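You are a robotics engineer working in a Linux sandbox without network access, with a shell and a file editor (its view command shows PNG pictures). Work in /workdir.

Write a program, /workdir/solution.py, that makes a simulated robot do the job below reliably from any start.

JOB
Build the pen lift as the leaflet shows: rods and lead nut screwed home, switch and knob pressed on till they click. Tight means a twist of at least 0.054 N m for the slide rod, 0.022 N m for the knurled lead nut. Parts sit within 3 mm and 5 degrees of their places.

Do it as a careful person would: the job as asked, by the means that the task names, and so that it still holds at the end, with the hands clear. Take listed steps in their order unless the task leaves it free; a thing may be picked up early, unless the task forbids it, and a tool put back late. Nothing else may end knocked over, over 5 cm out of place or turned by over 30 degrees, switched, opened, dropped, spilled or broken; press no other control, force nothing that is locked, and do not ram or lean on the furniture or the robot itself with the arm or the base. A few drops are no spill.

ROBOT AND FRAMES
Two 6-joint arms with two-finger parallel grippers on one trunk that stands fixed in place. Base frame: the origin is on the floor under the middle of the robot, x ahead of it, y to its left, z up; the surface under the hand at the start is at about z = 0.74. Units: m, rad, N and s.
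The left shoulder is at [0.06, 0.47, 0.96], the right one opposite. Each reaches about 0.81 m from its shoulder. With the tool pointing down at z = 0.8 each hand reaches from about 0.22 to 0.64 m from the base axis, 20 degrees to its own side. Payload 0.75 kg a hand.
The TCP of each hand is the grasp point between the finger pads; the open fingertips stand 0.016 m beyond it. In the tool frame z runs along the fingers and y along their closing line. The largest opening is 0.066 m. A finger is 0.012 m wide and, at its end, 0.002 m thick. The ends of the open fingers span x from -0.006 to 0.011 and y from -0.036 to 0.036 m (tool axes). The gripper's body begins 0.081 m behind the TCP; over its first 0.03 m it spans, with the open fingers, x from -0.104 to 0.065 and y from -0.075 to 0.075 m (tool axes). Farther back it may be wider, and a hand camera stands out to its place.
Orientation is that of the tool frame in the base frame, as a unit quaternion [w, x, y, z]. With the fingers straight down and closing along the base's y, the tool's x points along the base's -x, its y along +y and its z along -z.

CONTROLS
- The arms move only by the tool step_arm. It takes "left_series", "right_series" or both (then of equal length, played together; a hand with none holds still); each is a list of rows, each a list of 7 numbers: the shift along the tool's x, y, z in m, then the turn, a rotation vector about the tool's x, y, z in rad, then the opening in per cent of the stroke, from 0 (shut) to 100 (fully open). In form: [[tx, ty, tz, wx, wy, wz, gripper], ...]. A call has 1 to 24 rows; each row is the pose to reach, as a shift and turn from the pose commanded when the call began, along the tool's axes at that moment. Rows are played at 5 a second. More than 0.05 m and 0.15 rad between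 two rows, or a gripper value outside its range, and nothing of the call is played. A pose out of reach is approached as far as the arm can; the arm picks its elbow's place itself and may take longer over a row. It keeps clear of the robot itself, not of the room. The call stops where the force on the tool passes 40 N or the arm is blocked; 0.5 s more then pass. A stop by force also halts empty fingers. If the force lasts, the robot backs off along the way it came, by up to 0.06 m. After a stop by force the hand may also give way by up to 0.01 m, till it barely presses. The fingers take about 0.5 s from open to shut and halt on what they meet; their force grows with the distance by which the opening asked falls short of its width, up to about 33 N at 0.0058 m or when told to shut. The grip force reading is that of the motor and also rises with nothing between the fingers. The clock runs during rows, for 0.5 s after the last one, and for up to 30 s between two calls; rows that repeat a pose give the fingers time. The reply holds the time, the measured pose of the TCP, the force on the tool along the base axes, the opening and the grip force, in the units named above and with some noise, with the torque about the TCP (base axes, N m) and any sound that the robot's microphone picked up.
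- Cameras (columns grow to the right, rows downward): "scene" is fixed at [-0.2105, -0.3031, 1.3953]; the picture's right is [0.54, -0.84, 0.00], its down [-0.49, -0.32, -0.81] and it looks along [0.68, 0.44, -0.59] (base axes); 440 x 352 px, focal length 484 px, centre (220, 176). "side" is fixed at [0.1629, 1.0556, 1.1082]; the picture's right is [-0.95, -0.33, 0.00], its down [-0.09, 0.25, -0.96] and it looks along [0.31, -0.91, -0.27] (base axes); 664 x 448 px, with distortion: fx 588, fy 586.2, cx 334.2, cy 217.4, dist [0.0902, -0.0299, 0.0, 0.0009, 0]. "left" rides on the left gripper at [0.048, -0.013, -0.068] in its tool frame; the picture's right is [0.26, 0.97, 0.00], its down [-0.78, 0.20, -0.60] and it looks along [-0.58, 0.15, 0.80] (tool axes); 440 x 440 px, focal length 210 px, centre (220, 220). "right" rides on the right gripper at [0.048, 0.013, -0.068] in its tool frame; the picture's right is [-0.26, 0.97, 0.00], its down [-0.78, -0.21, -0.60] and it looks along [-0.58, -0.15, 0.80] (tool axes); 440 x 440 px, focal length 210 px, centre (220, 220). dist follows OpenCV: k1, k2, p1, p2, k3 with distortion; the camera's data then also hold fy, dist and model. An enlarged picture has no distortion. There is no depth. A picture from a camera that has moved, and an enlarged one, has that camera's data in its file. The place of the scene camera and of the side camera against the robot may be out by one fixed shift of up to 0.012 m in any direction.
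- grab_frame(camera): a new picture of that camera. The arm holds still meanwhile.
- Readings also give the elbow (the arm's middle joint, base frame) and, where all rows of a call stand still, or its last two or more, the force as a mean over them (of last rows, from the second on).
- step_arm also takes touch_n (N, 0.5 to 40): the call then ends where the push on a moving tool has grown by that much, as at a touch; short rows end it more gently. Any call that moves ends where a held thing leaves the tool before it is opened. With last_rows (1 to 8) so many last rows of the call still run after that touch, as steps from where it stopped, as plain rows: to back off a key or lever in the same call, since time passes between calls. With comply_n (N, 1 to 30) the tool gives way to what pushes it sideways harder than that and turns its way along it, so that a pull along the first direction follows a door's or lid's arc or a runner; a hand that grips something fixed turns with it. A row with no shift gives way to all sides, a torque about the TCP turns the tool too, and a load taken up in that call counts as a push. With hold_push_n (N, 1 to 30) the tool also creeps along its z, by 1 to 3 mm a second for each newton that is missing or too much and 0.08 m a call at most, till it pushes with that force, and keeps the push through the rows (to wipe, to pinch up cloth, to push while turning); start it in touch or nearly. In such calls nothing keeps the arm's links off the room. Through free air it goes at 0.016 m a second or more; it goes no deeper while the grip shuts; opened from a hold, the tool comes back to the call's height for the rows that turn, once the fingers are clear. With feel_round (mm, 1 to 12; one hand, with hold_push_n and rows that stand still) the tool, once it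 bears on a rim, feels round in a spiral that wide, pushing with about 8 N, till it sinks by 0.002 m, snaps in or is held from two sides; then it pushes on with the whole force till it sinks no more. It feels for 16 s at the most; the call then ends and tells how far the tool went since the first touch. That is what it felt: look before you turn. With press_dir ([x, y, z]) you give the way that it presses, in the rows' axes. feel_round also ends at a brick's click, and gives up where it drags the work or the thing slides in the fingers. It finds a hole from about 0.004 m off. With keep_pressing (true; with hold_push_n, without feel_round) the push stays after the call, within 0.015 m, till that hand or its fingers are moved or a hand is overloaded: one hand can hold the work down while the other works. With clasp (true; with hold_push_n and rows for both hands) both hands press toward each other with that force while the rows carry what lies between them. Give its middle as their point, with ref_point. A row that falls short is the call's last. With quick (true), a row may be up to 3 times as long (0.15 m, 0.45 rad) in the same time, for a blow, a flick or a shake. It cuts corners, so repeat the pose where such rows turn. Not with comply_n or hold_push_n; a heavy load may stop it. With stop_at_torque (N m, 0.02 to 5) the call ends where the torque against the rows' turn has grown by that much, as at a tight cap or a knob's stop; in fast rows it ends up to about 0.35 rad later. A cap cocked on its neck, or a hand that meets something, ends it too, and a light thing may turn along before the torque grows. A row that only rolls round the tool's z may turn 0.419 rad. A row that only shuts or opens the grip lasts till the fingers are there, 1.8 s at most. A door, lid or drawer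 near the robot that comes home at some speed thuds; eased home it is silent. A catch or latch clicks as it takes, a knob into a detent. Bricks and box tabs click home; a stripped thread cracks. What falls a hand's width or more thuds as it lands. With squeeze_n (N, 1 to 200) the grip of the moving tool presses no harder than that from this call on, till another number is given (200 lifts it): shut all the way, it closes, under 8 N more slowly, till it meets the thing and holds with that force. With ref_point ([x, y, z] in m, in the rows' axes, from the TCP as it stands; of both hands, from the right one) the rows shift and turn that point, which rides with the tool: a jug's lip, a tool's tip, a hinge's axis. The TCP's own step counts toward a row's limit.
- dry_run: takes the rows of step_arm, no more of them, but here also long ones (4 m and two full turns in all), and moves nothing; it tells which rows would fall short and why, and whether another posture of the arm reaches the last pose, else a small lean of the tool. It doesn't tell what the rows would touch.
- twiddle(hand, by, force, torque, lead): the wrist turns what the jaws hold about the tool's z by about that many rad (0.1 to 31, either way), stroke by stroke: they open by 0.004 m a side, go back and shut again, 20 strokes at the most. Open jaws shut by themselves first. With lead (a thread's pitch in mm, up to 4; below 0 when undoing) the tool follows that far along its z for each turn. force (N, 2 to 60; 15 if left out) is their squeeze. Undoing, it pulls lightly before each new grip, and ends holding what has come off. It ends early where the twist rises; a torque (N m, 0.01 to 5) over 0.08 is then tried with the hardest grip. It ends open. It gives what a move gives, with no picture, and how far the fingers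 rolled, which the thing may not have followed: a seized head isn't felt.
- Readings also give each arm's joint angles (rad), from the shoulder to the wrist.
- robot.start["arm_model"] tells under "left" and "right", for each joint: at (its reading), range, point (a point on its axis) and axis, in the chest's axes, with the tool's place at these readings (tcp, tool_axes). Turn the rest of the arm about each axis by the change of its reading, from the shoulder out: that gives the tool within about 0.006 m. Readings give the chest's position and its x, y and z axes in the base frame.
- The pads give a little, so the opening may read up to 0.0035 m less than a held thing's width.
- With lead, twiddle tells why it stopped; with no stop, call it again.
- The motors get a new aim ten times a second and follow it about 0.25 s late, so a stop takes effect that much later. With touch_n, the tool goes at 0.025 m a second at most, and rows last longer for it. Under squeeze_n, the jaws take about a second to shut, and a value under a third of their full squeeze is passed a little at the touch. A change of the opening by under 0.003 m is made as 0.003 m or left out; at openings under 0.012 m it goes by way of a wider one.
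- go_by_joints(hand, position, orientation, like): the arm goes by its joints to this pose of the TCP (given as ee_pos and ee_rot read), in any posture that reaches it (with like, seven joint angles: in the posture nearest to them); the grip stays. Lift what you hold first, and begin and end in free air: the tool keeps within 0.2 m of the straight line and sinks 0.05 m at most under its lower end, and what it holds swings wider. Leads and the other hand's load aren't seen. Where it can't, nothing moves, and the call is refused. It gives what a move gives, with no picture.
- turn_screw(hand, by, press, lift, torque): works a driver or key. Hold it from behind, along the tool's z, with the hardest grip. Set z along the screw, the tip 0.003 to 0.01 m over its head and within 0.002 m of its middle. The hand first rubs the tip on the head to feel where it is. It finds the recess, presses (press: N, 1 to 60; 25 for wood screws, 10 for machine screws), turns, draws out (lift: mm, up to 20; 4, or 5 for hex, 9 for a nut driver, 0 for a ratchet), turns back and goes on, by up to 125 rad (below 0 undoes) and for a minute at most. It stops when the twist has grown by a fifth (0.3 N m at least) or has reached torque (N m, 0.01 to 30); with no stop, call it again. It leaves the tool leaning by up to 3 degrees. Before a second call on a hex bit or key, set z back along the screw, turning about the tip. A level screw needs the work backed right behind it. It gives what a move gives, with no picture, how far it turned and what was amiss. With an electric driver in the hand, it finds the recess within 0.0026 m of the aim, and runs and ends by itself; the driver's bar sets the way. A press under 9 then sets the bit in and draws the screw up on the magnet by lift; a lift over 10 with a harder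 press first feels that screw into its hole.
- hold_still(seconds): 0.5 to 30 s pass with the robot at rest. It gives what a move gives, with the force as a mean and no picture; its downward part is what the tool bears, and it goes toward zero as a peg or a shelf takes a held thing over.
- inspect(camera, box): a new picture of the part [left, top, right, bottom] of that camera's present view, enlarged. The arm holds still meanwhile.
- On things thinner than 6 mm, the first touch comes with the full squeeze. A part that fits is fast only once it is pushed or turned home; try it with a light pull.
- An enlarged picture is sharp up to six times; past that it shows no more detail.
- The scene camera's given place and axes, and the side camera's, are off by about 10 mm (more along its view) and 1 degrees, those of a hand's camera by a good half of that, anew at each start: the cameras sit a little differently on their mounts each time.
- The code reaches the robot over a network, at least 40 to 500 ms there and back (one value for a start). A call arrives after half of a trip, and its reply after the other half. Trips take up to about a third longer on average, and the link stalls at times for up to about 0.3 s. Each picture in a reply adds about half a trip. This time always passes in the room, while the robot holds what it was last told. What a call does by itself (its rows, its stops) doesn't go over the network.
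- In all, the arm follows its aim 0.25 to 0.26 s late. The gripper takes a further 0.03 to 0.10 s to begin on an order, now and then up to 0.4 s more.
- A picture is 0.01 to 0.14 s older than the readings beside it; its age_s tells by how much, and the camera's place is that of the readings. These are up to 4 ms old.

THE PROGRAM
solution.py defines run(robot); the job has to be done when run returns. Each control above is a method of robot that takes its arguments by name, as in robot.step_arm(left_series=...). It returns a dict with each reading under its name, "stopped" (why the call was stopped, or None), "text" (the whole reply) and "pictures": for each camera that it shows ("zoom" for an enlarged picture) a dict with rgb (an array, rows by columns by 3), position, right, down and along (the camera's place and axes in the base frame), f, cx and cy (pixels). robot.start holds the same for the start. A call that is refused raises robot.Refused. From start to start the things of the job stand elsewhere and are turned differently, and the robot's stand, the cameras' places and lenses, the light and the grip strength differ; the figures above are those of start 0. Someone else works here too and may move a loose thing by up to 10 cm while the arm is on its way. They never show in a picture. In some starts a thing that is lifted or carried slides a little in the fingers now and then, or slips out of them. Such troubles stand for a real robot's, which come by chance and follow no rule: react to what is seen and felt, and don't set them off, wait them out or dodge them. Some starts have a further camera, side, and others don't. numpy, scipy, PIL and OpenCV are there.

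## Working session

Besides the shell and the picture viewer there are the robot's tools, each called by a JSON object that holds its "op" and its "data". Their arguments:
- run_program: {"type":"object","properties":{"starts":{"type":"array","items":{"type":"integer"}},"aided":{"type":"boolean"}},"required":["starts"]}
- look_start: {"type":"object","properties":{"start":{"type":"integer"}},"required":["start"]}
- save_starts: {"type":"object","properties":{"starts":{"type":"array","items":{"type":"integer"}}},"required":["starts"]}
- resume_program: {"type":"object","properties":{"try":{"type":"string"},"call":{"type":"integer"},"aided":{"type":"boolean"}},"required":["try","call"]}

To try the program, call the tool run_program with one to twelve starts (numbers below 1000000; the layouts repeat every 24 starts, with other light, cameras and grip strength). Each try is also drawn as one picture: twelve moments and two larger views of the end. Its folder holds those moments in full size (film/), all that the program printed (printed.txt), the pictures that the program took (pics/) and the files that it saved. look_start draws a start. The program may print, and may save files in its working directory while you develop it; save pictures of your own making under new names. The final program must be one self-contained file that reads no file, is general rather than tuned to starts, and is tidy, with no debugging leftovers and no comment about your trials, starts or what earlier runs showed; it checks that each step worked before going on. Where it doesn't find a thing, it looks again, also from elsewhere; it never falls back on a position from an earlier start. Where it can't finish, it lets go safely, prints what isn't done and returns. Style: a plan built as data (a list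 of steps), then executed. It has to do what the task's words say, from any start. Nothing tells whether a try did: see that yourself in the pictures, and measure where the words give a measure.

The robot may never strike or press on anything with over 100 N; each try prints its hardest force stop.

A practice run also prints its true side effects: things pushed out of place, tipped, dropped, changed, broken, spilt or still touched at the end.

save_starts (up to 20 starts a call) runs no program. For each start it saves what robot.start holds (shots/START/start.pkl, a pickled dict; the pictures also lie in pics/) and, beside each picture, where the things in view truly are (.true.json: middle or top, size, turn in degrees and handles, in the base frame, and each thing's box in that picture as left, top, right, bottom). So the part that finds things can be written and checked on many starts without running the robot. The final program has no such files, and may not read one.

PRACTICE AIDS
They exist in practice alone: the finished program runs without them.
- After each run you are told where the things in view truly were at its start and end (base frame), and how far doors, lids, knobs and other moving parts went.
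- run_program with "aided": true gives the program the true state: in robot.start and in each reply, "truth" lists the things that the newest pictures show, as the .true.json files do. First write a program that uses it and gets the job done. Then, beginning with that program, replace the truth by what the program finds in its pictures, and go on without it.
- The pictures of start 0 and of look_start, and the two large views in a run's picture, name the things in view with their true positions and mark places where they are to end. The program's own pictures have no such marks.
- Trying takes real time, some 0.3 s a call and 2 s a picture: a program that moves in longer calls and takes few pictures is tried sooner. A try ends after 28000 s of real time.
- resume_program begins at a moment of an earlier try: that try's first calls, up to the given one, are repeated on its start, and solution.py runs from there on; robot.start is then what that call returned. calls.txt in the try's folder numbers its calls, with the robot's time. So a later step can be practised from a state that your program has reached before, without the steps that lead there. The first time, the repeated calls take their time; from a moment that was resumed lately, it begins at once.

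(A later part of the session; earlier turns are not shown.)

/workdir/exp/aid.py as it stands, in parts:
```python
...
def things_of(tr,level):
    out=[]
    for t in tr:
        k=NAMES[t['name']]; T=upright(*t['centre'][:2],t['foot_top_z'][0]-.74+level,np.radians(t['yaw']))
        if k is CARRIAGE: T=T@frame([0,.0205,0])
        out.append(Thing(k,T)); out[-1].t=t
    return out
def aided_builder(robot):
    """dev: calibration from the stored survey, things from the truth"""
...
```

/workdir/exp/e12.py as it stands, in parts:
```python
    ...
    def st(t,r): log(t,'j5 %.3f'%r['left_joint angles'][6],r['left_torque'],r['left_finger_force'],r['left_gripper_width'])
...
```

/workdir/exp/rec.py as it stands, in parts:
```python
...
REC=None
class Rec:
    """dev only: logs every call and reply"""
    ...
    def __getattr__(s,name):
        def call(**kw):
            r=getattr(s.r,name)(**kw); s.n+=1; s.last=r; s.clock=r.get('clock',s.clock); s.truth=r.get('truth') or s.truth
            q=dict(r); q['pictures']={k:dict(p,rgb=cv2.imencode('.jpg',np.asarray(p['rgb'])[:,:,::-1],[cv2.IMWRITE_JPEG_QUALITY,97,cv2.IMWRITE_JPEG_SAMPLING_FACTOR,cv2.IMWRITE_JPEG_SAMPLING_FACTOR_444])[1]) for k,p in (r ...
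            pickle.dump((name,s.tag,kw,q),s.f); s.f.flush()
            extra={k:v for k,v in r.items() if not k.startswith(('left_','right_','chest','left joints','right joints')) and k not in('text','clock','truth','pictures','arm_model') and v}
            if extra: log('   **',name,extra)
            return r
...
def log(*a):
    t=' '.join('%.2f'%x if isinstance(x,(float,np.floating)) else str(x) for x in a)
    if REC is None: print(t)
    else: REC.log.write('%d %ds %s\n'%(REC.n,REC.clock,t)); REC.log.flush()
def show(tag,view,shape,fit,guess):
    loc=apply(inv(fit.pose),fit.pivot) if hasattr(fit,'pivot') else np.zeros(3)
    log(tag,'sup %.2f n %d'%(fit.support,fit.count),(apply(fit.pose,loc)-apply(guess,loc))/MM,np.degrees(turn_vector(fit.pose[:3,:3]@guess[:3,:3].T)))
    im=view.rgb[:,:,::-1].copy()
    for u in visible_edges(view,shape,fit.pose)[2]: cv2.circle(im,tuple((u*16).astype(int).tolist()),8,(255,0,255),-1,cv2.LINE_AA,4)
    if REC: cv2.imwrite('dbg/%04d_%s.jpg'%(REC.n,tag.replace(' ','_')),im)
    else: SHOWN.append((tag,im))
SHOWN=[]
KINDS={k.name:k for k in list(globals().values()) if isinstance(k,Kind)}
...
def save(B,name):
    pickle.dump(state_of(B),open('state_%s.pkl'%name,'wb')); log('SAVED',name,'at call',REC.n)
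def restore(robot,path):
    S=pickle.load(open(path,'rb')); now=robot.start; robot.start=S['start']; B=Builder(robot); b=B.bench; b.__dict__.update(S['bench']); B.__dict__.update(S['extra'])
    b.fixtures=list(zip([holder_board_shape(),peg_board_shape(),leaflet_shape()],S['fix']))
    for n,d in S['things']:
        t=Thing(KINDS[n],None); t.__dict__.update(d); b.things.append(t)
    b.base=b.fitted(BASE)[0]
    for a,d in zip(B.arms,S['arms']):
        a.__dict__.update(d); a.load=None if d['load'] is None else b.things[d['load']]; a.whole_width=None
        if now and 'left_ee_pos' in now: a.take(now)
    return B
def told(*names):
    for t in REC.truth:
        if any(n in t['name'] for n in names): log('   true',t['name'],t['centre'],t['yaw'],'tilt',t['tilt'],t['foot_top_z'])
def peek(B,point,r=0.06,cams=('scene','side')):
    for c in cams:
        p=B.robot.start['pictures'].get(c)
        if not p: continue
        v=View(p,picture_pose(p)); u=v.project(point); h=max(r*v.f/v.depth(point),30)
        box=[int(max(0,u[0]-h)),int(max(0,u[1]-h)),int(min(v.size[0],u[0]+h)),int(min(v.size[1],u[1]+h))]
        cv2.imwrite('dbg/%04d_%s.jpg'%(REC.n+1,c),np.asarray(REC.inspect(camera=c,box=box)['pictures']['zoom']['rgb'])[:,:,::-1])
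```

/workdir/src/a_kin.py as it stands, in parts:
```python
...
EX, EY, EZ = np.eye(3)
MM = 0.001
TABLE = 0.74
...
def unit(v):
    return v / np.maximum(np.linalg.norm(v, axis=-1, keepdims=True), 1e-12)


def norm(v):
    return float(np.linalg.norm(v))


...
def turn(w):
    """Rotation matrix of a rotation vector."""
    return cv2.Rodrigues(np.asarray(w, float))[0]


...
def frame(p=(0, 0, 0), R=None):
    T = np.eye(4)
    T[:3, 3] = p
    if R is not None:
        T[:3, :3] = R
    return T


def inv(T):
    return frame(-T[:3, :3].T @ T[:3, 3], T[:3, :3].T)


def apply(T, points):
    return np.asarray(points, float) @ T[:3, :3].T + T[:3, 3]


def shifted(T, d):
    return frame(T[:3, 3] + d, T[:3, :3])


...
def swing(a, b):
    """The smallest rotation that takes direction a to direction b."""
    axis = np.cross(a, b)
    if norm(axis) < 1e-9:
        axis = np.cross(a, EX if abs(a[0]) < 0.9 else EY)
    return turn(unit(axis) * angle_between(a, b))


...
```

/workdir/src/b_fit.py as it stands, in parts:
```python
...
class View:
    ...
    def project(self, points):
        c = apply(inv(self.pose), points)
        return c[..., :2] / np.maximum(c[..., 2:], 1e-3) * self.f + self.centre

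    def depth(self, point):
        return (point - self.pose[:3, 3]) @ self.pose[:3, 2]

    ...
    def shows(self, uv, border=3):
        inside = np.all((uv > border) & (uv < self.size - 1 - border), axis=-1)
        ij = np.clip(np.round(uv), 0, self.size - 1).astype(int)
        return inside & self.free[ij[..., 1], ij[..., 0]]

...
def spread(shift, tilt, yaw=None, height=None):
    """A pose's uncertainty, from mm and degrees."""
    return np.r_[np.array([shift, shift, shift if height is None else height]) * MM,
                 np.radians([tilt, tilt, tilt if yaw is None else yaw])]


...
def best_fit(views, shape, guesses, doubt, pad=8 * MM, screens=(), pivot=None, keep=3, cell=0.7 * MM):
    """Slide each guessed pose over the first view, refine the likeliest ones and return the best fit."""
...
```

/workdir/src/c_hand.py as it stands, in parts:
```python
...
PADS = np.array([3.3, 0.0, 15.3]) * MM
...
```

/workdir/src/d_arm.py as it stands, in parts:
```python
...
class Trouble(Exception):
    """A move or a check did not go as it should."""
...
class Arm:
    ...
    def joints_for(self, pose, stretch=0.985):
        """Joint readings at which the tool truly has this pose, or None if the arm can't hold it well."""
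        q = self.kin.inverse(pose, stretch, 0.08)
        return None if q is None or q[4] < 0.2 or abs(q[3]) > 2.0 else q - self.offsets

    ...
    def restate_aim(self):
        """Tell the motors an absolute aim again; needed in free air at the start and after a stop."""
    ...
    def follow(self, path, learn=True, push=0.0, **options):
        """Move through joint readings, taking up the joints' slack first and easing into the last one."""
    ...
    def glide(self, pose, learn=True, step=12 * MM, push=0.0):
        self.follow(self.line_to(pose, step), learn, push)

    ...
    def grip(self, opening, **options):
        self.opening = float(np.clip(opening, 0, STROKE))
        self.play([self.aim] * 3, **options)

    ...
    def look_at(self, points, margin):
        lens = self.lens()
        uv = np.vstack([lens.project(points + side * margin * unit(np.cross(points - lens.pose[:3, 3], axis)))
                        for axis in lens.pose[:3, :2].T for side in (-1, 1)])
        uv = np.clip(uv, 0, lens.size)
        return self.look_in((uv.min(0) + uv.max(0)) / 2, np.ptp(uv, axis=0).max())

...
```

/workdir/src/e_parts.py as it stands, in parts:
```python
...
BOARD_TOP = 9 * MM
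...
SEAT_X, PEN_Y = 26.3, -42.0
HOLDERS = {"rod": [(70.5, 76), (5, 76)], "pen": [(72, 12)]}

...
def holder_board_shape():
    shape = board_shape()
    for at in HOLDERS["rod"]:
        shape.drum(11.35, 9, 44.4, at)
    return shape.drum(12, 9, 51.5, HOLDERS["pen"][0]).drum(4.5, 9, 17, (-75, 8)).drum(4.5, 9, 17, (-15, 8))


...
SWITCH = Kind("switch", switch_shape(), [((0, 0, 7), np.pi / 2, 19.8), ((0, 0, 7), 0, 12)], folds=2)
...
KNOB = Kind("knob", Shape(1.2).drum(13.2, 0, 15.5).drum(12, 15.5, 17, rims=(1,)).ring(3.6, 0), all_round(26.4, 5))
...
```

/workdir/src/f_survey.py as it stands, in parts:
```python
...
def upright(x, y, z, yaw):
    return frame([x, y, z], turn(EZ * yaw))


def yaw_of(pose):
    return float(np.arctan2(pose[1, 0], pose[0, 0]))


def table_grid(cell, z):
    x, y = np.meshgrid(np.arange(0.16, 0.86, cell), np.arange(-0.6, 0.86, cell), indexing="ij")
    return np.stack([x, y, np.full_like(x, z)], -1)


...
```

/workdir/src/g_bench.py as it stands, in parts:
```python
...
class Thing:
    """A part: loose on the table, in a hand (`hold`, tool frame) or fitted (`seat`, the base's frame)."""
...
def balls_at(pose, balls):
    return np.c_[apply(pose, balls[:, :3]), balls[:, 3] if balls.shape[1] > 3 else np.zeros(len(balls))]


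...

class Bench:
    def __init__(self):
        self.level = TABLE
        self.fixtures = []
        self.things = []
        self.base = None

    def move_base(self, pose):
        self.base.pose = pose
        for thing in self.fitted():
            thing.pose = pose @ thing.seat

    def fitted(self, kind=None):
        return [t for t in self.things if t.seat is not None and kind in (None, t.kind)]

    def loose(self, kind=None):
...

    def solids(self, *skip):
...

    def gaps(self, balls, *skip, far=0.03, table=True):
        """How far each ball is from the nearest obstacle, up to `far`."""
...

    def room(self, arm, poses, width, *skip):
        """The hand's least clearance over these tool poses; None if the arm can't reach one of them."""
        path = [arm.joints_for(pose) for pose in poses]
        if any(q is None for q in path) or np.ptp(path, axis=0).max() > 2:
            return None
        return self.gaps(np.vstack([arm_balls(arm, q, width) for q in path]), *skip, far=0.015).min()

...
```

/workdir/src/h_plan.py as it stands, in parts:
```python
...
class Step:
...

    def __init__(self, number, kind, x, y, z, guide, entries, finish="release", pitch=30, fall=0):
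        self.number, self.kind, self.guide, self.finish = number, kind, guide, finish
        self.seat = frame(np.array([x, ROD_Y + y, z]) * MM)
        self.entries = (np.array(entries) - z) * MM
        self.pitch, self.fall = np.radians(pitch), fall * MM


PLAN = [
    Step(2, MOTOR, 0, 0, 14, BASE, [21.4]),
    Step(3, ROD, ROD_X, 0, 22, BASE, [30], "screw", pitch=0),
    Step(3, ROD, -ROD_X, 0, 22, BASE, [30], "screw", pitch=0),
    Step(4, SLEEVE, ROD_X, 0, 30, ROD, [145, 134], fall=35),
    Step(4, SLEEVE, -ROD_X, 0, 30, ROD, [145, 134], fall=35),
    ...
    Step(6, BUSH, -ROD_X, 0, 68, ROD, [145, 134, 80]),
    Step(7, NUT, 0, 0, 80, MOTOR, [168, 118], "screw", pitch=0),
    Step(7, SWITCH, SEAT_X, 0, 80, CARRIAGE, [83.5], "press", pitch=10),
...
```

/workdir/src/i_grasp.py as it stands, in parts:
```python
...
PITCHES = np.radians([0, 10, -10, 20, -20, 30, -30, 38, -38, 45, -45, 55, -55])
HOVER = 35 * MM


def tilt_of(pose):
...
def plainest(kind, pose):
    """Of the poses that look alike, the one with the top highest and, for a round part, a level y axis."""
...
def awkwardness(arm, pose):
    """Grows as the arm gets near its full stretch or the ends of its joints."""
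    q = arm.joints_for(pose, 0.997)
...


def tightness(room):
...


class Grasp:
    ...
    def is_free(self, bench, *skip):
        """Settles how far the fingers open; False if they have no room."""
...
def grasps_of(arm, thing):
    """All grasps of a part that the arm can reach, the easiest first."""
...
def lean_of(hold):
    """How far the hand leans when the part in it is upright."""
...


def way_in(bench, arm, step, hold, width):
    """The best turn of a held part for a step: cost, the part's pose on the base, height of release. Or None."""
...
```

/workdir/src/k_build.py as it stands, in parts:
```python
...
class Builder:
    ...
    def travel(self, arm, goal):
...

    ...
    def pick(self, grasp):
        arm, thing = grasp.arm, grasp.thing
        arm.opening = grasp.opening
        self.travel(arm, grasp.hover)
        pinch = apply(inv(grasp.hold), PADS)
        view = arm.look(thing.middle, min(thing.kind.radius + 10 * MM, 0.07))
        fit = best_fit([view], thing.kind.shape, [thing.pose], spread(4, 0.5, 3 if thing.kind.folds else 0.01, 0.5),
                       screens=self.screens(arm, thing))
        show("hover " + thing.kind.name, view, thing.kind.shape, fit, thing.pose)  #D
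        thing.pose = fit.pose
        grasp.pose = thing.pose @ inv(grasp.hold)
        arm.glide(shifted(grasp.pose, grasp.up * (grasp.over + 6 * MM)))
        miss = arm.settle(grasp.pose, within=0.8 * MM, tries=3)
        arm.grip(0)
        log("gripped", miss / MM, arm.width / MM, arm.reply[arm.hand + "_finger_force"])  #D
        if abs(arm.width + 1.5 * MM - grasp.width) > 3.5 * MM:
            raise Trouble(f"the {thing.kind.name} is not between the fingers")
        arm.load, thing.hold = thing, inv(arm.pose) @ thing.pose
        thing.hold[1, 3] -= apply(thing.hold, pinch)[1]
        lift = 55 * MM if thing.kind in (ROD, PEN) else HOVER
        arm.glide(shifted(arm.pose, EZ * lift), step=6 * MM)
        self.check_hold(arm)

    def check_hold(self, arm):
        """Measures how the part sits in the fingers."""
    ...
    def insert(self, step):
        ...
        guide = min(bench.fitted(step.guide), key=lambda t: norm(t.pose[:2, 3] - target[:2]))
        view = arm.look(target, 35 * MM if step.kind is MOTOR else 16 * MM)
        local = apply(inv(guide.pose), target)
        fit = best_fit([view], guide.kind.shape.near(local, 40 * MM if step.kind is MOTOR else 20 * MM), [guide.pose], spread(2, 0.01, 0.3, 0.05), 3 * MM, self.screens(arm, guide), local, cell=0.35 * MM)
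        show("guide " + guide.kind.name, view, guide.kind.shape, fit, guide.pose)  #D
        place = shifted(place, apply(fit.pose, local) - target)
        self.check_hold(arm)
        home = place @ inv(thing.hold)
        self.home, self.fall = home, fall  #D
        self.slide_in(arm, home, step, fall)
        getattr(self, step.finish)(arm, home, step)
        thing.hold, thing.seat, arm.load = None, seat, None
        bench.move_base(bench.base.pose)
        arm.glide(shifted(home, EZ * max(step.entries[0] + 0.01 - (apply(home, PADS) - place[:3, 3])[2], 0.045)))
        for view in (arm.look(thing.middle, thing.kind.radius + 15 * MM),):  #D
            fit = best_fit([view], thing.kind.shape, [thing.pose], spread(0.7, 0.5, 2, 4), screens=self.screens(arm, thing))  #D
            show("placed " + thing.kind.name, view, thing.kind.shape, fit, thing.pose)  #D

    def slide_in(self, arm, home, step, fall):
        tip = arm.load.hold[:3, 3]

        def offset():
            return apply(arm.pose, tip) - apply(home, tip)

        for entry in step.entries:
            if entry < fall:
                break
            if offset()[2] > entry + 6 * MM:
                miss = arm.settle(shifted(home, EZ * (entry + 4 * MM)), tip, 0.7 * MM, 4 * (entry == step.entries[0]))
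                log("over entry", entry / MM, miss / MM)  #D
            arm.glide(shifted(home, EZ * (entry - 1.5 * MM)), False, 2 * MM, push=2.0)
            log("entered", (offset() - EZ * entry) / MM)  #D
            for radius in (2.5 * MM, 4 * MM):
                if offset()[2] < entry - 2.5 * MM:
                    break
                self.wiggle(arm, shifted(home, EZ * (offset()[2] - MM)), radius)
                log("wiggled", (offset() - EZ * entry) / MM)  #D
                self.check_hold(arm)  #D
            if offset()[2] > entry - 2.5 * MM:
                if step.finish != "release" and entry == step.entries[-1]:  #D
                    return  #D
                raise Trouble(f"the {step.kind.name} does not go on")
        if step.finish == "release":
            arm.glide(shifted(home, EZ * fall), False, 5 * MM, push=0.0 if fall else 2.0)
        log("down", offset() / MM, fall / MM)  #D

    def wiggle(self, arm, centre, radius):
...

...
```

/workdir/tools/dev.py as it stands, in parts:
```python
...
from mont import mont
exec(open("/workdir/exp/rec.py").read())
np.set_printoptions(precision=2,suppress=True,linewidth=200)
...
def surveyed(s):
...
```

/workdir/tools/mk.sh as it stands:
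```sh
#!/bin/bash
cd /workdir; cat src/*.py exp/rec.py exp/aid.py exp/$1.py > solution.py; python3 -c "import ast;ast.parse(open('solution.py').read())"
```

```bash
cd /workdir && python3 - <<'E'
p='src/g_bench.py'; s=open(p).read()
s=s.replace('''class Bench:
    def __init__(self):
        self.level = TABLE
''','''class Bench:
    CELL = 5 * MM

    def __init__(self):
        self.level = TABLE
        self.bare = None
''')
s=s.replace('''    def room(self, arm, poses''','''    def spots(self, *skip):
        """Level places on the mat and the boards, with the free radius round each."""
        grid, found = table_grid(self.CELL, self.level), []
        edges = [np.abs(apply(inv(pose), grid)[..., :2]).max(2) for _, pose in self.fixtures[:2]]
        skins = np.vstack([apply(pose, shape.skin) for shape, pose in self.solids(*skip)])
        for free, height in ((self.bare & (np.min(edges, 0) > 0.11), 0), (np.min(edges, 0) < 0.11, BOARD_TOP)):
            cells = (skins[skins[:, 2] > self.level + height + 2 * MM] - grid[0, 0])[:, :2] / self.CELL
            free[tuple(np.clip(np.round(cells), 0, np.array(free.shape) - 1).astype(int).T)] = False
            radius = (ndimage.distance_transform_edt(free) - 0.5) * self.CELL
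            found.append(np.dstack([grid + EZ * height, radius])[::2, ::2].reshape(-1, 4))
        found = np.vstack(found)
        return found[found[:, 3] > 0.015]

    def room(self, arm, poses''')
open(p,'w').write(s)

p='src/i_grasp.py'; s=open(p).read()
s+='''

def landing(kind, hold):
    """A held part's pose at rest over the origin: upright if the hand can lean that far, else lying. Or None."""
    back = -hold[2, :3]
    side = unit(np.cross(hold[1, :3], EZ))
    side = (np.round(side) if kind.folds else side) * np.sign(side @ back)
    for up in (EZ, side):
        if up @ back > np.cos(np.radians(60)):
            R = swing(up, EZ)
            return frame(-R @ kind.middle * [1, 1, 0] - EZ * (kind.shape.skin @ R[2]).min(), R)
    return None


def resting_places(bench, thing, rest, fitter):
    """Places to set a part down, with a cost that is low where the fitting arm can take it up well."""
    kind = thing.kind
    if kind.name in HOLDERS and rest[2, 2] > 0.9:
        places = apply(bench.fixtures[0][1], [[x * MM, y * MM, BOARD_TOP] for x, y in HOLDERS[kind.name]])
        return [(0.0, p) for p in places if bench.gaps(np.r_[p + EZ * 0.07, 0][None], thing)[0] > 0.01]
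    spots = bench.spots(thing)
    spare = spots[:, 3] - np.linalg.norm(apply(rest, kind.shape.skin)[:, :2], axis=1).max() * (0.6 if kind.radius > 0.06 else 1)
    reach = np.linalg.norm(spots[:, :2] - fitter.kin.shoulder[:2], axis=1)
    from_base = np.linalg.norm(spots[:, :2] - bench.base.pose[:2, 3], axis=1)
    cost = (np.maximum(0.025 - spare, 0) / 0.012 + np.maximum(np.abs(reach - 0.43) - 0.1, 0) ** 2 / 0.04 ** 2
            + np.maximum(0.15 - from_base, 0) / 0.03 + np.linalg.norm(spots[:, :3] - thing.middle, axis=1))
    return [(cost[i], spots[i, :3]) for i in np.argsort(cost) if spare[i] > 6 * MM and cost[i] < 40]


def way_down(bench, arm, thing, hold, width, fitter):
    """The best way to set a held part down: cost and the part's pose there. Or None."""
    rest = landing(thing.kind, hold)
    if rest is None:
        return None
    tool = rest @ inv(hold)
    turns = [frame(R=turn(EZ * a)) for a in np.arange(12) * np.pi / 6]
    wrists = np.array([apply(T @ tool, -EZ * arm.kin.hand) for T in turns]) + EZ * HOVER - arm.kin.shoulder
    skin = thing.kind.shape.skin[apply(rest, thing.kind.shape.skin)[:, 2] > 5 * MM]
    best, tried = None, []
    for cost, place in resting_places(bench, thing, rest, fitter):
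        if len(tried) > 25 or best and cost > best[0]:
            break
        within = np.linalg.norm(wrists + place, axis=1) < 0.975 * (arm.kin.upper + arm.kin.fore)
        if not within.any() or any(norm(place - other) < 0.015 for other in tried):
            continue
        tried.append(place)
        for index in np.flatnonzero(within):
            pose = shifted(turns[index] @ rest, place)
            low = pose @ inv(hold)
            top = shifted(low, EZ * HOVER)
            if arm.joints_for(top) is None or best and cost + awkwardness(arm, top) > best[0]:
                continue
            room = bench.room(arm, [shifted(low, EZ * 7 * MM), top], width + 10 * MM, thing)
            clear = thing.kind.name in HOLDERS or bench.gaps(balls_at(pose, skin), thing).min() > 4.5 * MM
            if room is not None and room > 4 * MM and clear:
                total = cost + awkwardness(arm, top) + tightness(room)
                best = (total, pose) if best is None or total < best[0] else best
    return best and (best[0] + RELAY * (1 if rest[2, 2] > 0.9 else 3), best[1])


def best_grasp(bench, arms, things, step=None, *skip):
    """The grasp that brings one of these parts nearest to being fitted; without a step, to being set aside."""
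    best, least = None, np.inf
    grasps = [grasp for thing in things for arm in arms for grasp in grasps_of(arm, thing)]

    def is_direct(grasp):
        return step is not None and grasp.arm is arms[0] and lean_of(grasp.hold) < step.pitch + np.radians(2)

    def at_least(grasp):
        return grasp.cost + RELAY * (0 if is_direct(grasp) else 1 if lean_of(grasp.hold) < np.radians(60) else 3)

    ways = {}
    for grasp in sorted(grasps, key=at_least):
        if at_least(grasp) > least - 0.2:
            break
        alike = grasp.hold[:3, 2:] if grasp.thing.kind.folds == 0 else grasp.hold[:3]
        key = grasp.arm, grasp.thing, (np.round(alike, 2) + 0.0).tobytes()
        if grasp.cost + ways.get(key, 0) > least - 0.2 or not grasp.is_free(bench, *skip):
            continue
        if key not in ways:
            way = (is_direct(grasp) and way_in(bench, grasp.arm, step, grasp.hold, grasp.width)
                   or way_down(bench, grasp.arm, grasp.thing, grasp.hold, grasp.width, arms[0]))
            ways[key] = way[0] if way else np.inf
        if grasp.cost + ways[key] < least:
            best, least = grasp, grasp.cost + ways[key]
    return best
'''
s=s.replace("HOVER = 35 * MM\n","HOVER = 35 * MM\nRELAY = 3.0\n")
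open(p,'w').write(s)
p='src/e_parts.py'; s=open(p).read()
s=s.replace('HOLDERS = {"rod":','HOLDERS = {"slide rod":').replace('HOLDERS["rod"]','HOLDERS["slide rod"]')
open(p,'w').write(s)
p='src/h_plan.py'; s=open(p).read()
s=s.replace('pitch=30, fall=0):','pitch=30, fall=0, lead=0):').replace("self.pitch, self.fall = np.radians(pitch), fall * MM","self.pitch, self.fall, self.lead = np.radians(pitch), fall * MM, lead * MM")
s=s.replace('[30], "screw", pitch=0','[28.5], "screw", pitch=0, lead=1').replace('[168, 118], "screw", pitch=0','[168, 118], "screw", pitch=0, lead=8')
open(p,'w').write(s)

p='src/k_build.py'; s=open(p).read()
s=s.replace('''            for radius in (2.5 * MM, 4 * MM):''','''            if step.finish != "release" and entry == step.entries[-1]:
                return
            for radius in (2.5 * MM, 4 * MM):''').replace('''                if step.finish != "release" and entry == step.entries[-1]:  #D
                    return  #D
''','')
s=s.replace('''        arm.glide(shifted(home, EZ * max(step.entries[0] + 0.01 - (apply(home, PADS) - place[:3, 3])[2], 0.045)))
''','''        self.withdraw(arm, 0.045)
''')
s+='''
    def withdraw(self, arm, height):
        if not arm.aim_known:
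            arm.restate_aim()
        poses = (shifted(arm.pose, EZ * h) for h in np.linspace(height, 0.005, 9))
        arm.glide(next(pose for pose in poses if arm.joints_for(pose, 0.993) is not None))

    def put_down(self, arm):
        thing = arm.load
        way = way_down(self.bench, arm, thing, thing.hold, arm.width, self.left)
        if way is None:
            raise Trouble(f"there is no place to set the {thing.kind.name} down")
        log("put down", way[0], way[1][:3, 3] / MM)  #D
        self.travel(arm, shifted(way[1] @ inv(thing.hold), EZ * (0.05 if thing.kind.name in HOLDERS else 0.02)))
        self.check_hold(arm)
        arm.glide(way[1] @ inv(thing.hold), False, 5 * MM, push=1.0)
        thing.pose = shifted(way[1], ((arm.pose @ thing.hold)[:3, 3] - way[1][:3, 3]) * [1, 1, 0])
        arm.grip(arm.width + 12 * MM)
        thing.hold = arm.load = None
        self.withdraw(arm, HOVER)

    def screw(self, arm, home, step):
        thing = arm.load
        place, angle = home @ thing.hold, arm.joints_for(home, 0.997)[5]
        height = (arm.pose @ thing.hold)[2, 3] - place[2, 3]

        def pose_at(roll, h):
            return place @ frame(EZ * h, turn(-EZ * arm.kin.side * (roll - angle))) @ inv(thing.hold)

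        def sweep(roll, h, push=0.0, **options):
            n = 1 + int(abs(roll - arm.q[5]) / 0.35)
            rows = np.linspace([arm.q[5], height], [roll, h], n + 1)[1:]
            arm.follow([arm.joints_for(pose_at(*row), 0.997) for row in rows], False, push, quick=True, **options)

        def free_roll(end, h, width):
            rolls = np.linspace(arm.q[5], end, 2 + int(abs(end - arm.q[5]) / 0.12))
            for last, roll in zip(rolls, rolls[1:]):
                if (self.bench.room(arm, [pose_at(roll, h + 4 * MM)], width) or 0) < 2.5 * MM:
                    return last
            return end

        limit = 2.9 * arm.kin.side
        for _ in range(22):
            roll = free_roll(limit, max(height - step.lead, 0), arm.width)
            try:
                sweep(roll, max(height - step.lead * abs(roll - arm.q[5]) / (2 * np.pi), 0), arm.push, stop_at_torque=0.03)
            except Trouble:
                if "torque" not in arm.reply["stopped"]:
                    raise
                log("tight?", ((arm.pose @ thing.hold)[:3, 3] - place[:3, 3]) / MM, arm.q[5])  #D
                height = (arm.pose @ thing.hold)[2, 3] - place[2, 3]
                tight = True
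            else:
                tight = False
            height = (arm.pose @ thing.hold)[2, 3] - place[2, 3]
            log("turned", ((arm.pose @ thing.hold)[:3, 3] - place[:3, 3]) / MM, arm.q[5], arm.reply["left_torque"])  #D
            arm.grip(arm.width + 8 * MM)
            if not arm.aim_known:
                arm.restate_aim()
            sweep(free_roll(-limit, height, arm.width), height)
            self.check_hold(arm); told(thing.kind.name, 'base')  #D
            height = (arm.pose @ thing.hold)[2, 3] - place[2, 3]
            log("part height", height / MM)  #D
            thing.hold = inv(home) @ place
            if tight and height < 2.5 * MM:
                return
            arm.glide(pose_at(arm.q[5], height))
            arm.grip(0)
        raise Trouble(f"the {thing.kind.name} does not come tight")

    def press(self, arm, home, step):
        tip = arm.load.hold[:3, 3]
        self.wiggle(arm, shifted(home, EZ * ((apply(arm.pose, tip) - apply(home, tip))[2] - MM)), 2.5 * MM)
        for push in (2, 6, 10, 14, 18, 22, 26):
            height = (apply(arm.pose, tip) - apply(home, tip))[2]
            arm.glide(shifted(home, EZ * height), False, push=push)
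            log("pressed", push, (apply(arm.pose, tip) - apply(home, tip)) / MM, arm.reply["left_ft_force"])  #D
            self.check_hold(arm)  #D
            tip = arm.load.hold[:3, 3]; home = home @ inv(inv(self.home) @ self.place) @ inv(self.place) @ self.place if 0 else self.place @ inv(arm.load.hold)  #D
        arm.glide(arm.pose, False)
        arm.grip(arm.width + 9 * MM)
'''
s=s.replace("self.home, self.fall = home, fall  #D","self.home, self.fall, self.place = home, fall, place  #D")
s=s.replace("home = home @ inv(inv(self.home) @ self.place) @ inv(self.place) @ self.place if 0 else self.place @ inv(arm.load.hold)","home = self.place @ inv(arm.load.hold)")
open(p,'w').write(s)

p='exp/aid.py'; s=open(p).read()
s=s.replace("    return B\ndef direct","    g=table_grid(b.CELL,0); b.bare=(g[...,0]>.26)&(g[...,0]<.58)&(abs(g[...,1])<.4)\n    return B\ndef direct")
s+='''def do_step(B,st):
    for k in range(3):
        T=B.bench.loose(st.kind); t0=time.process_time()
        for th in T: th.pose=plainest(th.kind,th.pose)
        g=best_grasp(B.bench,B.arms,T,st); log('== grasp',st.kind.name,g.arm.hand,'cost',g.cost,'lean',np.degrees(lean_of(g.hold)),'cpu',time.process_time()-t0)
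        B.pick(g)
        if g.arm is B.left and way_in(B.bench,B.left,st,g.thing.hold,g.arm.width): return B.insert(st)
        B.put_down(g.arm)
'''
open(p,'w').write(s)
p='exp/rec.py'; s=open(p).read()
s=s.replace("'right joints'))","'right joints','stopped in'))")
s=s.replace("if any(n in t['name'] for n in names): log(","if any(n in t['name'] for n in names) and TOLD.get((t['name'],*t['centre']))!=t['yaw']:\n            TOLD[(t['name'],*t['centre'])]=t['yaw']; log(").replace("SHOWN=[]","SHOWN=[]; TOLD={}")
open(p,'w').write(s)
E
cat > /tmp/t.py <<'E'
exec(open('/workdir/tools/dev.py').read())
np.set_printoptions(precision=4)
A,V,P=surveyed(0); ims=[]
for k,p in ((SWITCH,(.60,-.07)),(KNOB,(.61,-.16))):
    T=upright(*p,P[0][2,3],0)
    W=sorted([v for v in V if v.shows(v.project(T[:3,3]),30)],key=lambda v:-v.f/v.depth(T[:3,3]))[:3]
    f=best_fit(W,k.shape,[T@frame(R=turn(EZ*a)) for a in np.arange(0,3.14,.2 if k.folds else 9)],spread(20,.1,10,.5),25*MM)
    print(f.pose[:3,3],yaw_of(f.pose),f.support)
E
python3 /tmp/t.py
```

```text
[ 0.596  -0.0701  0.7392] 1.9891716122941345 0.7850509169895344
[ 0.6063 -0.1626  0.7372] 8.719423790672137e-06 0.778431815831904
```

```bash
cd /workdir && python3 - <<'E'
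p='src/k_build.py'; s=open(p).read()
old=s[s.index("            self.check_hold(arm); told(thing.kind.name, 'base')"):s.index("            if tight and height")]
new='''            guess = place @ frame(EZ * height)
            view = arm.look_at(apply(guess, thing.kind.shape.skin), 10 * MM)
            fit = best_fit([view], thing.kind.shape, [guess], spread(0.7, 0.3, 0.01, 8), 8 * MM)
            show("screwed", view, thing.kind.shape, fit, guess); told(thing.kind.name, 'base')  #D
            height = fit.pose[2, 3] - place[2, 3]
            log("part height", height / MM)  #D
'''
s=s.replace(old,new)
open(p,'w').write(s)
E
cat > exp/e13.py <<'E'
FROM=None
def run(robot):
    robot=Rec(robot)
    if FROM: B=restore(robot,'/workdir/runs/%s/state_%d.pkl'%FROM)
    else:
        B=aided_builder(robot); b=B.bench
        b.things+=[Thing(SWITCH,upright(.596,-.070,b.level,1.989)),Thing(KNOB,upright(.6063,-.1626,b.level,0))]
    try:
        for i in range(FROM[1] if FROM else 0,len(PLAN)):
            st=PLAN[i]; do_step(B,st); peek(B,apply(B.bench.base.pose,[0,0,.09]),.1,('side',)); told(st.kind.name.split()[-1],'base'); save(B,i+1)
    except Exception: log(traceback.format_exc()); peek(B,apply(B.bench.base.pose,[0,0,.09]),.1)
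E
tools/mk.sh e13
```

```text
(no output)
```

{"op": "run_program", "data": {"starts": [0], "aided": true}}

```text
start 0: the program ran to its end; ended at 437 s after 176 calls; force stops 0; side effects: pl rod0 is still touched; picture: runs/022_start0/film.png
truly, at the start (base frame, m): pen lift base middle [0.507, 0.233, 0.755], turned -102.0 degrees; lead screw motor middle [0.67, 0.546, 0.817], turned -27.0 degrees; pen carriage middle [0.373, 0.44, 0.759], turned -90.0 degrees; stop sleeve middle [0.504, 0.496, 0.766], turned -147.0 degrees; linear bearing middle [0.298, -0.144, 0.754], turned -13.0 degrees; rubber bumper middle [0.47, 0.058, 0.754], turned -90.0 degrees; stop sleeve middle [0.443, 0.473, 0.766], turned -90.0 degrees; linear bearing middle [0.409, -0.076, 0.763], turned 63.0 degrees; rubber bumper middle [0.47, 0.0, 0.754], turned -90.0 degrees; top bridge middle [0.406, 0.055, 0.763], turned -153.0 degrees; red-sealed bearing middle [0.47, -0.056, 0.758], turned -90.0 degrees; plotter pen middle [0.447, 0.386, 0.803], turned -90.0 degrees; copper pen weight middle [0.609, 0.165, 0.747], turned -172.0 degrees; slide rod middle [0.511, 0.453, 0.81], turned -90.0 degrees; slide rod middle [0.511, 0.388, 0.81], turned -90.0 degrees; knurled lead nut middle [0.272, -0.073, 0.748], turned 53.0 degrees
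truly, at the end (base frame, m): pen lift base middle [0.507, 0.232, 0.755], turned -102.0 degrees; lead screw motor middle [0.517, 0.23, 0.831], turned -102.0 degrees; pen carriage middle [0.373, 0.44, 0.759], turned -90.0 degrees; stop sleeve middle [0.504, 0.496, 0.766], turned -147.0 degrees; linear bearing middle [0.298, -0.144, 0.754], turned -13.0 degrees; rubber bumper middle [0.47, 0.058, 0.754], turned -90.0 degrees; stop sleeve middle [0.443, 0.473, 0.766], turned -90.0 degrees; linear bearing middle [0.409, -0.076, 0.763], turned 63.0 degrees; rubber bumper middle [0.47, 0.0, 0.754], turned -90.0 degrees; top bridge middle [0.406, 0.055, 0.763], turned -153.0 degrees; red-sealed bearing middle [0.47, -0.056, 0.758], turned -90.0 degrees; plotter pen middle [0.447, 0.386, 0.803], turned -90.0 degrees; copper pen weight middle [0.609, 0.165, 0.747], turned -172.0 degrees; slide rod middle [0.506, 0.179, 0.824], turned -102.0 degrees; slide rod middle [0.511, 0.388, 0.81], turned -90.0 degrees; knurled lead nut middle [0.272, -0.073, 0.748], turned 53.0 degrees
```

```bash
cd /workdir; cat runs/022*/log.txt | cut -c1-150
```

```text
0 0s == grasp motor left cost 0.73 lean 20.00 cpu 0.11
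5 10s hover motor sup 0.62 n 406 [ 1.4  2.4 -0.5] [-0.  -0.   0.2]
11 22s gripped [0.2 0.3 0.6] 7.30 32.80
13 25s held motor sup 0.68 n 368 [-1.   0.3 -0.6] [ 0.2  1.  -0. ]
15 30s base sup 0.74 n 218 [-0.4 -0.4  0.7] [-0.  0.  0.]
16 30s guide base sup 0.46 n 54 [ 0.4 -0.1 -0. ] [ 0.  -0.  -0.2]
17 30s held motor sup 0.70 n 369 [ 0.1 -0.  -0.1] [ 0.1  0.2 -0. ]
20 37s over entry 7.40 [-0.  -0.4  0.7]
21 40s entered [-1.4  0.2 -4.5]
22 41s down [ 0.3 -0.7  1.5] 0.00
25 45s placed motor sup 0.72 n 352 [ 0.9 -0.5  0.8] [-0.4 -0.1 -0.7]
26 45s    true pen lift base [0.507, 0.233, 0.755] -102.00 tilt 0 [0.74, 0.77]
26 45s    true lead screw motor [0.517, 0.231, 0.831] -102.00 tilt 0 [0.754, 0.908]
26 45s SAVED 1 at call 26
26 45s == grasp slide rod left cost 0.01 lean 0.00 cpu 0.23
28 50s hover slide rod sup 0.70 n 141 [1.5 1.6 0.2] [-0.3  0.8 -0. ]
32 58s gripped [ 0.2 -0.5 -0.9] 8.60 32.50
34 61s held slide rod sup 0.74 n 136 [ 0.1  0.  -0.7] [ 0.2 -0.4 -0. ]
36 68s base sup 0.79 n 355 [ 0.9  0.4 -0. ] [ 0.  0. -0.]
37 68s guide base sup 0.44 n 62 [-0.2 -0.2  0. ] [-0. -0.  0.]
38 68s held slide rod sup 0.77 n 136 [ 0.  -0.  -0.1] [-0.1 -0.   0. ]
41 74s over entry 6.50 [-0.4  0.2  0.5]
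42 77s entered [ 0.4 -0.3  0.7]
43 82s turned [ 0.  -0.   6.6] -2.89 [0.23, 0.14, -0.02]
46 89s screwed sup 0.78 n 180 [ 0.3  1.5 -0. ] [-0.3  0.1  0. ]
46 89s    true slide rod [0.507, 0.18, 0.829] 71.00 tilt 0 [0.768, 0.891]
46 89s    true slide rod [0.511, 0.388, 0.81] -90.00 tilt 0 [0.749, 0.872]
46 89s part height 6.62
49 98s turned [-0.2  0.3  6. ] -2.90 [-0.17, -0.4, 0.03]
52 104s screwed sup 0.77 n 180 [ 0.1  1.3 -0.3] [-0.3  0.1  0. ]
52 104s    true slide rod [0.507, 0.18, 0.828] 100.00 tilt 0 [0.767, 0.89]
52 104s part height 5.77
55 114s turned [ 0.4 -0.4  5.9] -2.90 [0.35, 0.23, -0.02]
58 120s screwed sup 0.77 n 180 [ 0.3  1.5 -1.3] [-0.2  0.2  0. ]
58 120s    true slide rod [0.507, 0.18, 0.827] 127.00 tilt 0 [0.766, 0.889]
58 120s part height 4.65
61 129s turned [-1.   0.3  2.9] -2.90 [0.13, 0.38, 0.07]
64 136s screwed sup 0.76 n 180 [0.2 1.2 0.8] [-0.4 -0.  -0. ]
64 136s    true slide rod [0.507, 0.18, 0.826] 153.00 tilt 0 [0.765, 0.888]
64 136s part height 3.69
67 145s turned [-2.1  0.6 -0.4] -2.89 [0.31, 0.35, -0.03]
70 151s screwed sup 0.72 n 180 [-0.5  1.1  3.2] [-0.4  0.1  0. ]
70 151s    true slide rod [0.506, 0.18, 0.825] 179.00 tilt 0 [0.764, 0.887]
70 151s part height 2.76
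73 161s turned [ 0.9 -0.9  2.7] -2.90 [0.08, -0.1, 0.07]
76 168s screwed sup 0.73 n 180 [-0.3  0.9 -0.9] [-0.2  0.1 -0. ]
76 168s    true slide rod [0.506, 0.18, 0.824] -153.00 tilt 0 [0.763, 0.886]
76 168s part height 1.88
79 177s turned [ 0.5 -0.6  2.5] -2.90 [-0.12, -0.29, 0.09]
82 184s screwed sup 0.76 n 177 [-0.5  0.9 -1.3] [-0.3  0.1 -0. ]
82 184s    true slide rod [0.506, 0.18, 0.824] -102.00 tilt 0 [0.762, 0.885]
82 184s part height 1.23
85 194s turned [ 0.3 -0.4  2.2] -2.89 [-0.11, -0.07, 0.12]
88 201s screwed sup 0.77 n 176 [-0.6  0.7 -1. ] [-0.3  0.1 -0. ]
88 201s part height 1.18
91 209s turned [ 1.  -0.5  1.4] -2.89 [0.03, 0.15, 0.12]
94 216s screwed sup 0.79 n 171 [-0.5  0.6 -0.5] [-0.3  0.1 -0. ]
94 216s part height 0.89
97 224s turned [ 0.7 -0.6  0.7] -2.89 [0.08, -0.04, 0.06]
100 231s screwed sup 0.78 n 173 [-0.4  0.5  0.4] [-0.3  0.1  0. ]
100 231s part height 1.17
103 242s turned [ 0.4 -0.6  1.2] -2.89 [-0.11, 0.0, 0.08]
106 249s screwed sup 0.78 n 174 [-0.4  0.6 -0. ] [-0.3  0.1  0. ]
106 249s part height 1.13
109 261s turned [ 0.7 -0.8  1.3] -2.90 [0.02, -0.16, 0.06]
112 267s screwed sup 0.79 n 175 [-0.4  0.7 -0.1] [-0.3  0.1  0. ]
112 267s part height 1.12
115 280s turned [ 1.1 -0.7  1.2] -2.89 [0.08, -0.05, 0.08]
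118 287s screwed sup 0.77 n 175 [-0.4  0.5 -0.1] [-0.3  0.1 -0. ]
118 287s part height 1.03
121 296s turned [ 0.7 -0.6  0.8] -2.90 [-0.02, -0.21, 0.06]
124 302s screwed sup 0.78 n 180 [-0.3  0.5 -0.1] [-0.3  0.1 -0. ]
124 302s part height 0.79
127 312s turned [ 1.2 -1.   0.8] -2.89 [-0.05, -0.2, 0.06]
130 319s screwed sup 0.78 n 173 [-0.4  0.4  0.3] [-0.3  0.1 -0. ]
130 319s part height 1.01
133 328s turned [-0.1 -0.5  0.6] -2.89 [0.09, 0.36, 0.06]
136 334s screwed sup 0.80 n 180 [-0.1  0.4  0.3] [-0.4  0.1  0. ]
136 334s    true pen lift base [0.507, 0.232, 0.755] -102.00 tilt 0 [0.74, 0.77]
136 334s part height 0.98
139 346s turned [ 0.1 -0.6  0.8] -2.90 [0.05, -0.08, 0.05]
142 353s screwed sup 0.78 n 172 [-0.4  0.3  0.3] [-0.3  0.1  0. ]
142 353s part height 1.18
145 361s turned [ 0.4 -0.4  1.1] -2.89 [0.19, 0.09, 0.06]
148 368s screwed sup 0.76 n 180 [-0.3  0.2 -0.3] [-0.3  0.1 -0. ]
148 368s part height 0.75
151 376s turned [ 0.  -0.5  1.1] -2.89 [0.03, 0.25, 0.09]
154 383s screwed sup 0.75 n 180 [-0.4  0.  -0.2] [-0.3  0.1 -0. ]
154 383s part height 0.87
157 393s turned [-0.  -0.4  0.1] -2.89 [0.05, 0.39, 0.08]
160 399s screwed sup 0.78 n 173 [-0.4  0.1  0.8] [-0.3  0.1 -0. ]
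160 399s part height 0.83
163 408s turned [ 0.3 -0.8  0.7] -2.89 [0.27, 0.23, 0.03]
166 415s screwed sup 0.79 n 180 [-0.6  0.2  0.2] [-0.3  0.1 -0. ]
166 415s part height 0.90
169 425s turned [ 0.5 -0.3  0.9] -2.89 [-0.1, 0.01, 0.09]
172 431s screwed sup 0.78 n 177 [-0.5  0.2 -0. ] [-0.3  0.1 -0. ]
172 431s part height 0.85
174 435s Traceback (most recent call last):
  File "solution.py", line 1636, in run
    st=PLAN[i]; do_step(B,st); peek(B,apply(B.bench.base.pose,[0,0,.09]),.1,('side',)); told(st.kind.name.split()[-1],'base'); save(B,i+1)
                ~~~~~~~^^^^^^
  File "solution.py", line 1625, in do_step
    if g.arm is B.left and way_in(B.bench,B.left,st,g.thing.hold,g.arm.width): return B.insert(st)
                                                                                      ~~~~~~~~^^^^
  File "solution.py", line 1407, in insert
    getattr(self, step.finish)(arm, home, step)
    ~~~~~~~~~~~~~~~~~~~~~~~~~~^^^^^^^^^^^^^^^^^
  File "solution.py", line 1519, in screw
    raise Trouble(f"the {thing.kind.name} does not come tight")
<run_path>.Trouble: the slide rod does not come tight
```

```bash
cd /workdir && python3 - <<'E'
p='src/k_build.py'; s=open(p).read()
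old=s[s.index("        limit = 2.9 * arm.kin.side"):s.index("    def press(")]
new='''        def resistance(steps):
            torques = []
            for _ in range(steps):
                arm.follow([arm.joints_for(pose_at(arm.q[5] + 0.12 * arm.kin.side, height), 0.997)], False)
                torques.append(arm.reply[arm.hand + "_torque"][2])
            log("torques", torques)  #D
            return np.mean(torques[-3:])

        limit, width = 2.9 * arm.kin.side, arm.width
        for _ in range(22):
            roll = free_roll(limit, max(height - step.lead, 0), arm.width)
            wanted = height - step.lead * abs(roll - arm.q[5]) / (2 * np.pi)
            log("stroke", arm.q[5], roll)  #D
            sweep(roll, max(wanted, min(height, 0)), arm.push)
            before, height = height, max(wanted, min(height, 0))
            log("turned", ((arm.pose @ thing.hold)[:3, 3] - place[:3, 3]) / MM, arm.q[5], arm.reply["left_torque"])  #D
            arm.grip(width + 8 * MM)
            sweep(free_roll(-limit, height, arm.width), height)
            guess = place @ frame(EZ * height)
            view = arm.look_at(apply(guess, thing.kind.shape.skin), 10 * MM)
            fit = best_fit([view], thing.kind.shape, [guess], spread(0.7, 0.3, 0.01, 8), 8 * MM)
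            show("screwed", view, thing.kind.shape, fit, guess); told(thing.kind.name, 'base')  #D
            if abs(fit.pose[2, 3] - guess[2, 3]) > MM:
                arm.glide(pose_at(arm.q[5], fit.pose[2, 3] - place[2, 3]))
            height = fit.pose[2, 3] - place[2, 3]
            log("part height", height / MM)  #D
            arm.grip(0, squeeze_n=step.squeeze)
            if height < 3 * MM and height > (before + wanted) / 2:
                twist = resistance(5)
                arm.grip(width + 8 * MM, squeeze_n=200)
                twist -= resistance(3)
                log("twist", twist)  #D
                return
        raise Trouble(f"the {thing.kind.name} does not come tight")

'''
s=s.replace(old,new)
open(p,'w').write(s)
p='src/h_plan.py'; s=open(p).read()
s=s.replace('fall=0, lead=0):','fall=0, lead=0, squeeze=35):').replace("self.pitch, self.fall, self.lead = np.radians(pitch), fall * MM, lead * MM","self.pitch, self.fall, self.lead, self.squeeze = np.radians(pitch), fall * MM, lead * MM, squeeze").replace("lead=8","lead=8, squeeze=15")
open(p,'w').write(s)
p='exp/rec.py'; s=open(p).read()
s+='''def fail():
    log(' | '.join(l.strip() for l in traceback.format_exc().split('\\n') if l.strip() and not l.startswith('    ')).replace('File "solution.py", ',''))
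'''
open(p,'w').write(s)
E
sed -i 's/^FROM=.*/FROM=("022_start0",1)/; s/log(traceback.format_exc())/fail()/' exp/e13.py; tools/mk.sh e13
```

```text
(no output)
```

{"op": "resume_program", "data": {"try": "022_start0", "call": 26, "aided": true}}

```text
start 0: the program ran to its end; ended at 387 s after 150 calls; force stops 0; side effects: none; picture: runs/023_start0/film.png
truly, at the start (base frame, m): pen lift base middle [0.507, 0.233, 0.755], turned -102.0 degrees; lead screw motor middle [0.67, 0.546, 0.817], turned -27.0 degrees; pen carriage middle [0.373, 0.44, 0.759], turned -90.0 degrees; stop sleeve middle [0.504, 0.496, 0.766], turned -147.0 degrees; linear bearing middle [0.298, -0.144, 0.754], turned -13.0 degrees; rubber bumper middle [0.47, 0.058, 0.754], turned -90.0 degrees; stop sleeve middle [0.443, 0.473, 0.766], turned -90.0 degrees; linear bearing middle [0.409, -0.076, 0.763], turned 63.0 degrees; rubber bumper middle [0.47, 0.0, 0.754], turned -90.0 degrees; top bridge middle [0.406, 0.055, 0.763], turned -153.0 degrees; red-sealed bearing middle [0.47, -0.056, 0.758], turned -90.0 degrees; plotter pen middle [0.447, 0.386, 0.803], turned -90.0 degrees; copper pen weight middle [0.609, 0.165, 0.747], turned -172.0 degrees; slide rod middle [0.511, 0.453, 0.81], turned -90.0 degrees; slide rod middle [0.511, 0.388, 0.81], turned -90.0 degrees; knurled lead nut middle [0.272, -0.073, 0.748], turned 53.0 degrees
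truly, at the end (base frame, m): pen lift base middle [0.507, 0.233, 0.755], turned -101.0 degrees; lead screw motor middle [0.516, 0.231, 0.831], turned -101.0 degrees; pen carriage middle [0.373, 0.44, 0.759], turned -90.0 degrees; stop sleeve middle [0.475, 0.422, 0.766], turned -148.0 degrees; linear bearing middle [0.298, -0.144, 0.754], turned -13.0 degrees; rubber bumper middle [0.47, 0.058, 0.754], turned -90.0 degrees; stop sleeve middle [0.443, 0.473, 0.766], turned -90.0 degrees; linear bearing middle [0.409, -0.076, 0.763], turned 63.0 degrees; rubber bumper middle [0.47, 0.0, 0.754], turned -90.0 degrees; top bridge middle [0.406, 0.055, 0.763], turned -153.0 degrees; red-sealed bearing middle [0.47, -0.056, 0.758], turned -90.0 degrees; plotter pen middle [0.447, 0.386, 0.803], turned -90.0 degrees; copper pen weight middle [0.609, 0.165, 0.747], turned -172.0 degrees; slide rod middle [0.506, 0.18, 0.824], turned -101.0 degrees; slide rod middle [0.527, 0.282, 0.824], turned -124.0 degrees; knurled lead nut middle [0.272, -0.073, 0.748], turned 53.0 degrees
```

```bash
cd /workdir; cat runs/023*/log.txt | grep -v 'screwed\|turned\|stroke\|true slide' | cut -c1-250
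```

```text
0 0s == grasp slide rod left cost 0.01 lean 0.00 cpu 0.17
2 50s hover slide rod sup 0.69 n 141 [1.4 1.6 0.4] [-0.3  0.8 -0. ]
5 56s gripped [ 0.2  0.2 -0.3] 8.60 33.20
7 60s held slide rod sup 0.75 n 134 [ 0.1  0.  -0.4] [-0.4 -0.3 -0. ]
9 66s base sup 0.78 n 358 [ 0.7  0.1 -0. ] [ 0.  0. -0.]
10 66s guide base sup 0.45 n 61 [-0.1 -0.2  0. ] [ 0. -0. -0.]
11 66s held slide rod sup 0.77 n 134 [ 0. -0. -0.] [ 0.  0. -0.]
13 71s over entry 6.50 [-0.2  0.4 -0. ]
14 73s entered [1.1 0.2 0.4]
18 84s    true pen lift base [0.507, 0.233, 0.755] -102.00 tilt 0 [0.74, 0.77]
18 84s part height 6.88
23 97s part height 5.81
28 110s part height 4.85
33 124s part height 3.69
38 137s part height 3.14
43 151s part height 1.90
48 164s part height 0.99
54 180s part height 1.21
60 190s torques [0.09, 0.08, 0.19, 0.14, 0.02]
64 197s torques [0.06, -0.03, 0.04]
64 197s twist 0.09
66 199s placed slide rod sup 0.66 n 180 [0.  0.3 2. ] [-0.2  0.1 -0. ]
67 199s SAVED 2 at call 67
67 199s == grasp slide rod left cost 0.01 lean 0.00 cpu 0.10
69 205s hover slide rod sup 0.77 n 141 [1.  2.1 0.6] [-0.3  0.9 -0. ]
73 213s gripped [0.1 0.1 1.4] 8.60 33.30
75 216s held slide rod sup 0.76 n 133 [-0.5  0.  -0.4] [ 0.1 -0.4 -0. ]
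77 220s base sup 0.83 n 289 [-0.5  0.3 -0.1] [-0.   0.  -0.1]
78 220s guide base sup 0.42 n 62 [-0.1  0.1  0. ] [ 0.  0. -0.]
79 220s held slide rod sup 0.77 n 133 [ 0.1 -0.  -0.1] [-0.1 -0.   0. ]
84 230s over entry 6.50 [-0.4  0.3  0.1]
85 233s entered [ 0.1 -0.5  0.5]
89 242s    true pen lift base [0.507, 0.233, 0.755] -101.00 tilt 0 [0.74, 0.77]
89 242s part height 6.50
94 256s part height 5.09
99 270s part height 4.12
104 283s part height 3.31
109 297s part height 2.76
114 311s part height 1.79
119 325s part height 0.96
124 338s part height 0.29
129 352s part height 0.47
135 362s torques [0.09, 0.13, 0.17, 0.12, 0.03]
139 369s torques [0.02, 0.04, -0.01]
139 369s twist 0.09
141 371s placed slide rod sup 0.76 n 169 [-1.2  1.6 -0. ] [0.3 0.4 0. ]
142 371s SAVED 3 at call 142
142 371s == grasp stop sleeve left cost 0.73 lean 20.00 cpu 1.59
144 377s hover stop sleeve sup 0.00 n 129 [0.3 3.9 0. ] [-0. -0. -0.]
148 385s gripped [-0.1  0.4  0.2] 0.00 25.50
148 385s Traceback (most recent call last): | line 1642, in run | line 1630, in do_step | line 1346, in pick | <run_path>.Trouble: the stop sleeve is not between the fingers
```

```bash
cd /workdir && python3 - <<'E'
p='src/k_build.py'; s=open(p).read()
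s=s.replace('''        thing.pose = fit.pose
        grasp.pose''','''        if fit.support < 0.3:
            raise Trouble(f"the {thing.kind.name} is not where it was")
        thing.pose = fit.pose
        grasp.pose''')
open(p,'w').write(s)
p='exp/aid.py'; s=open(p).read()
s=s.replace('''        B.pick(g)
''','''        try: B.pick(g)
        except Trouble as e:
            if 'where it was' not in str(e): raise
            B.robot.grab_frame(camera=g.arm.hand)
            new=[t for t in things_of(REC.truth,B.bench.level) if t.kind is st.kind and all(norm(t.middle-o.middle)>.012 for o in B.bench.things)]
            g.thing.pose=new[0].pose if new else g.thing.pose; log('refound',len(new)); continue
''')
open(p,'w').write(s)
E
sed -i 's/^FROM=.*/FROM=("023_start0",3)/' exp/e13.py; tools/mk.sh e13; tail -8 runs/023_start0/calls.txt
```

```text
169 377.8 s step_arm
170 378.2 s inspect
171 380.3 s step_arm
172 382.1 s step_arm
173 383.8 s step_arm
174 385.4 s step_arm
175 385.7 s inspect
176 386.2 s inspect
```

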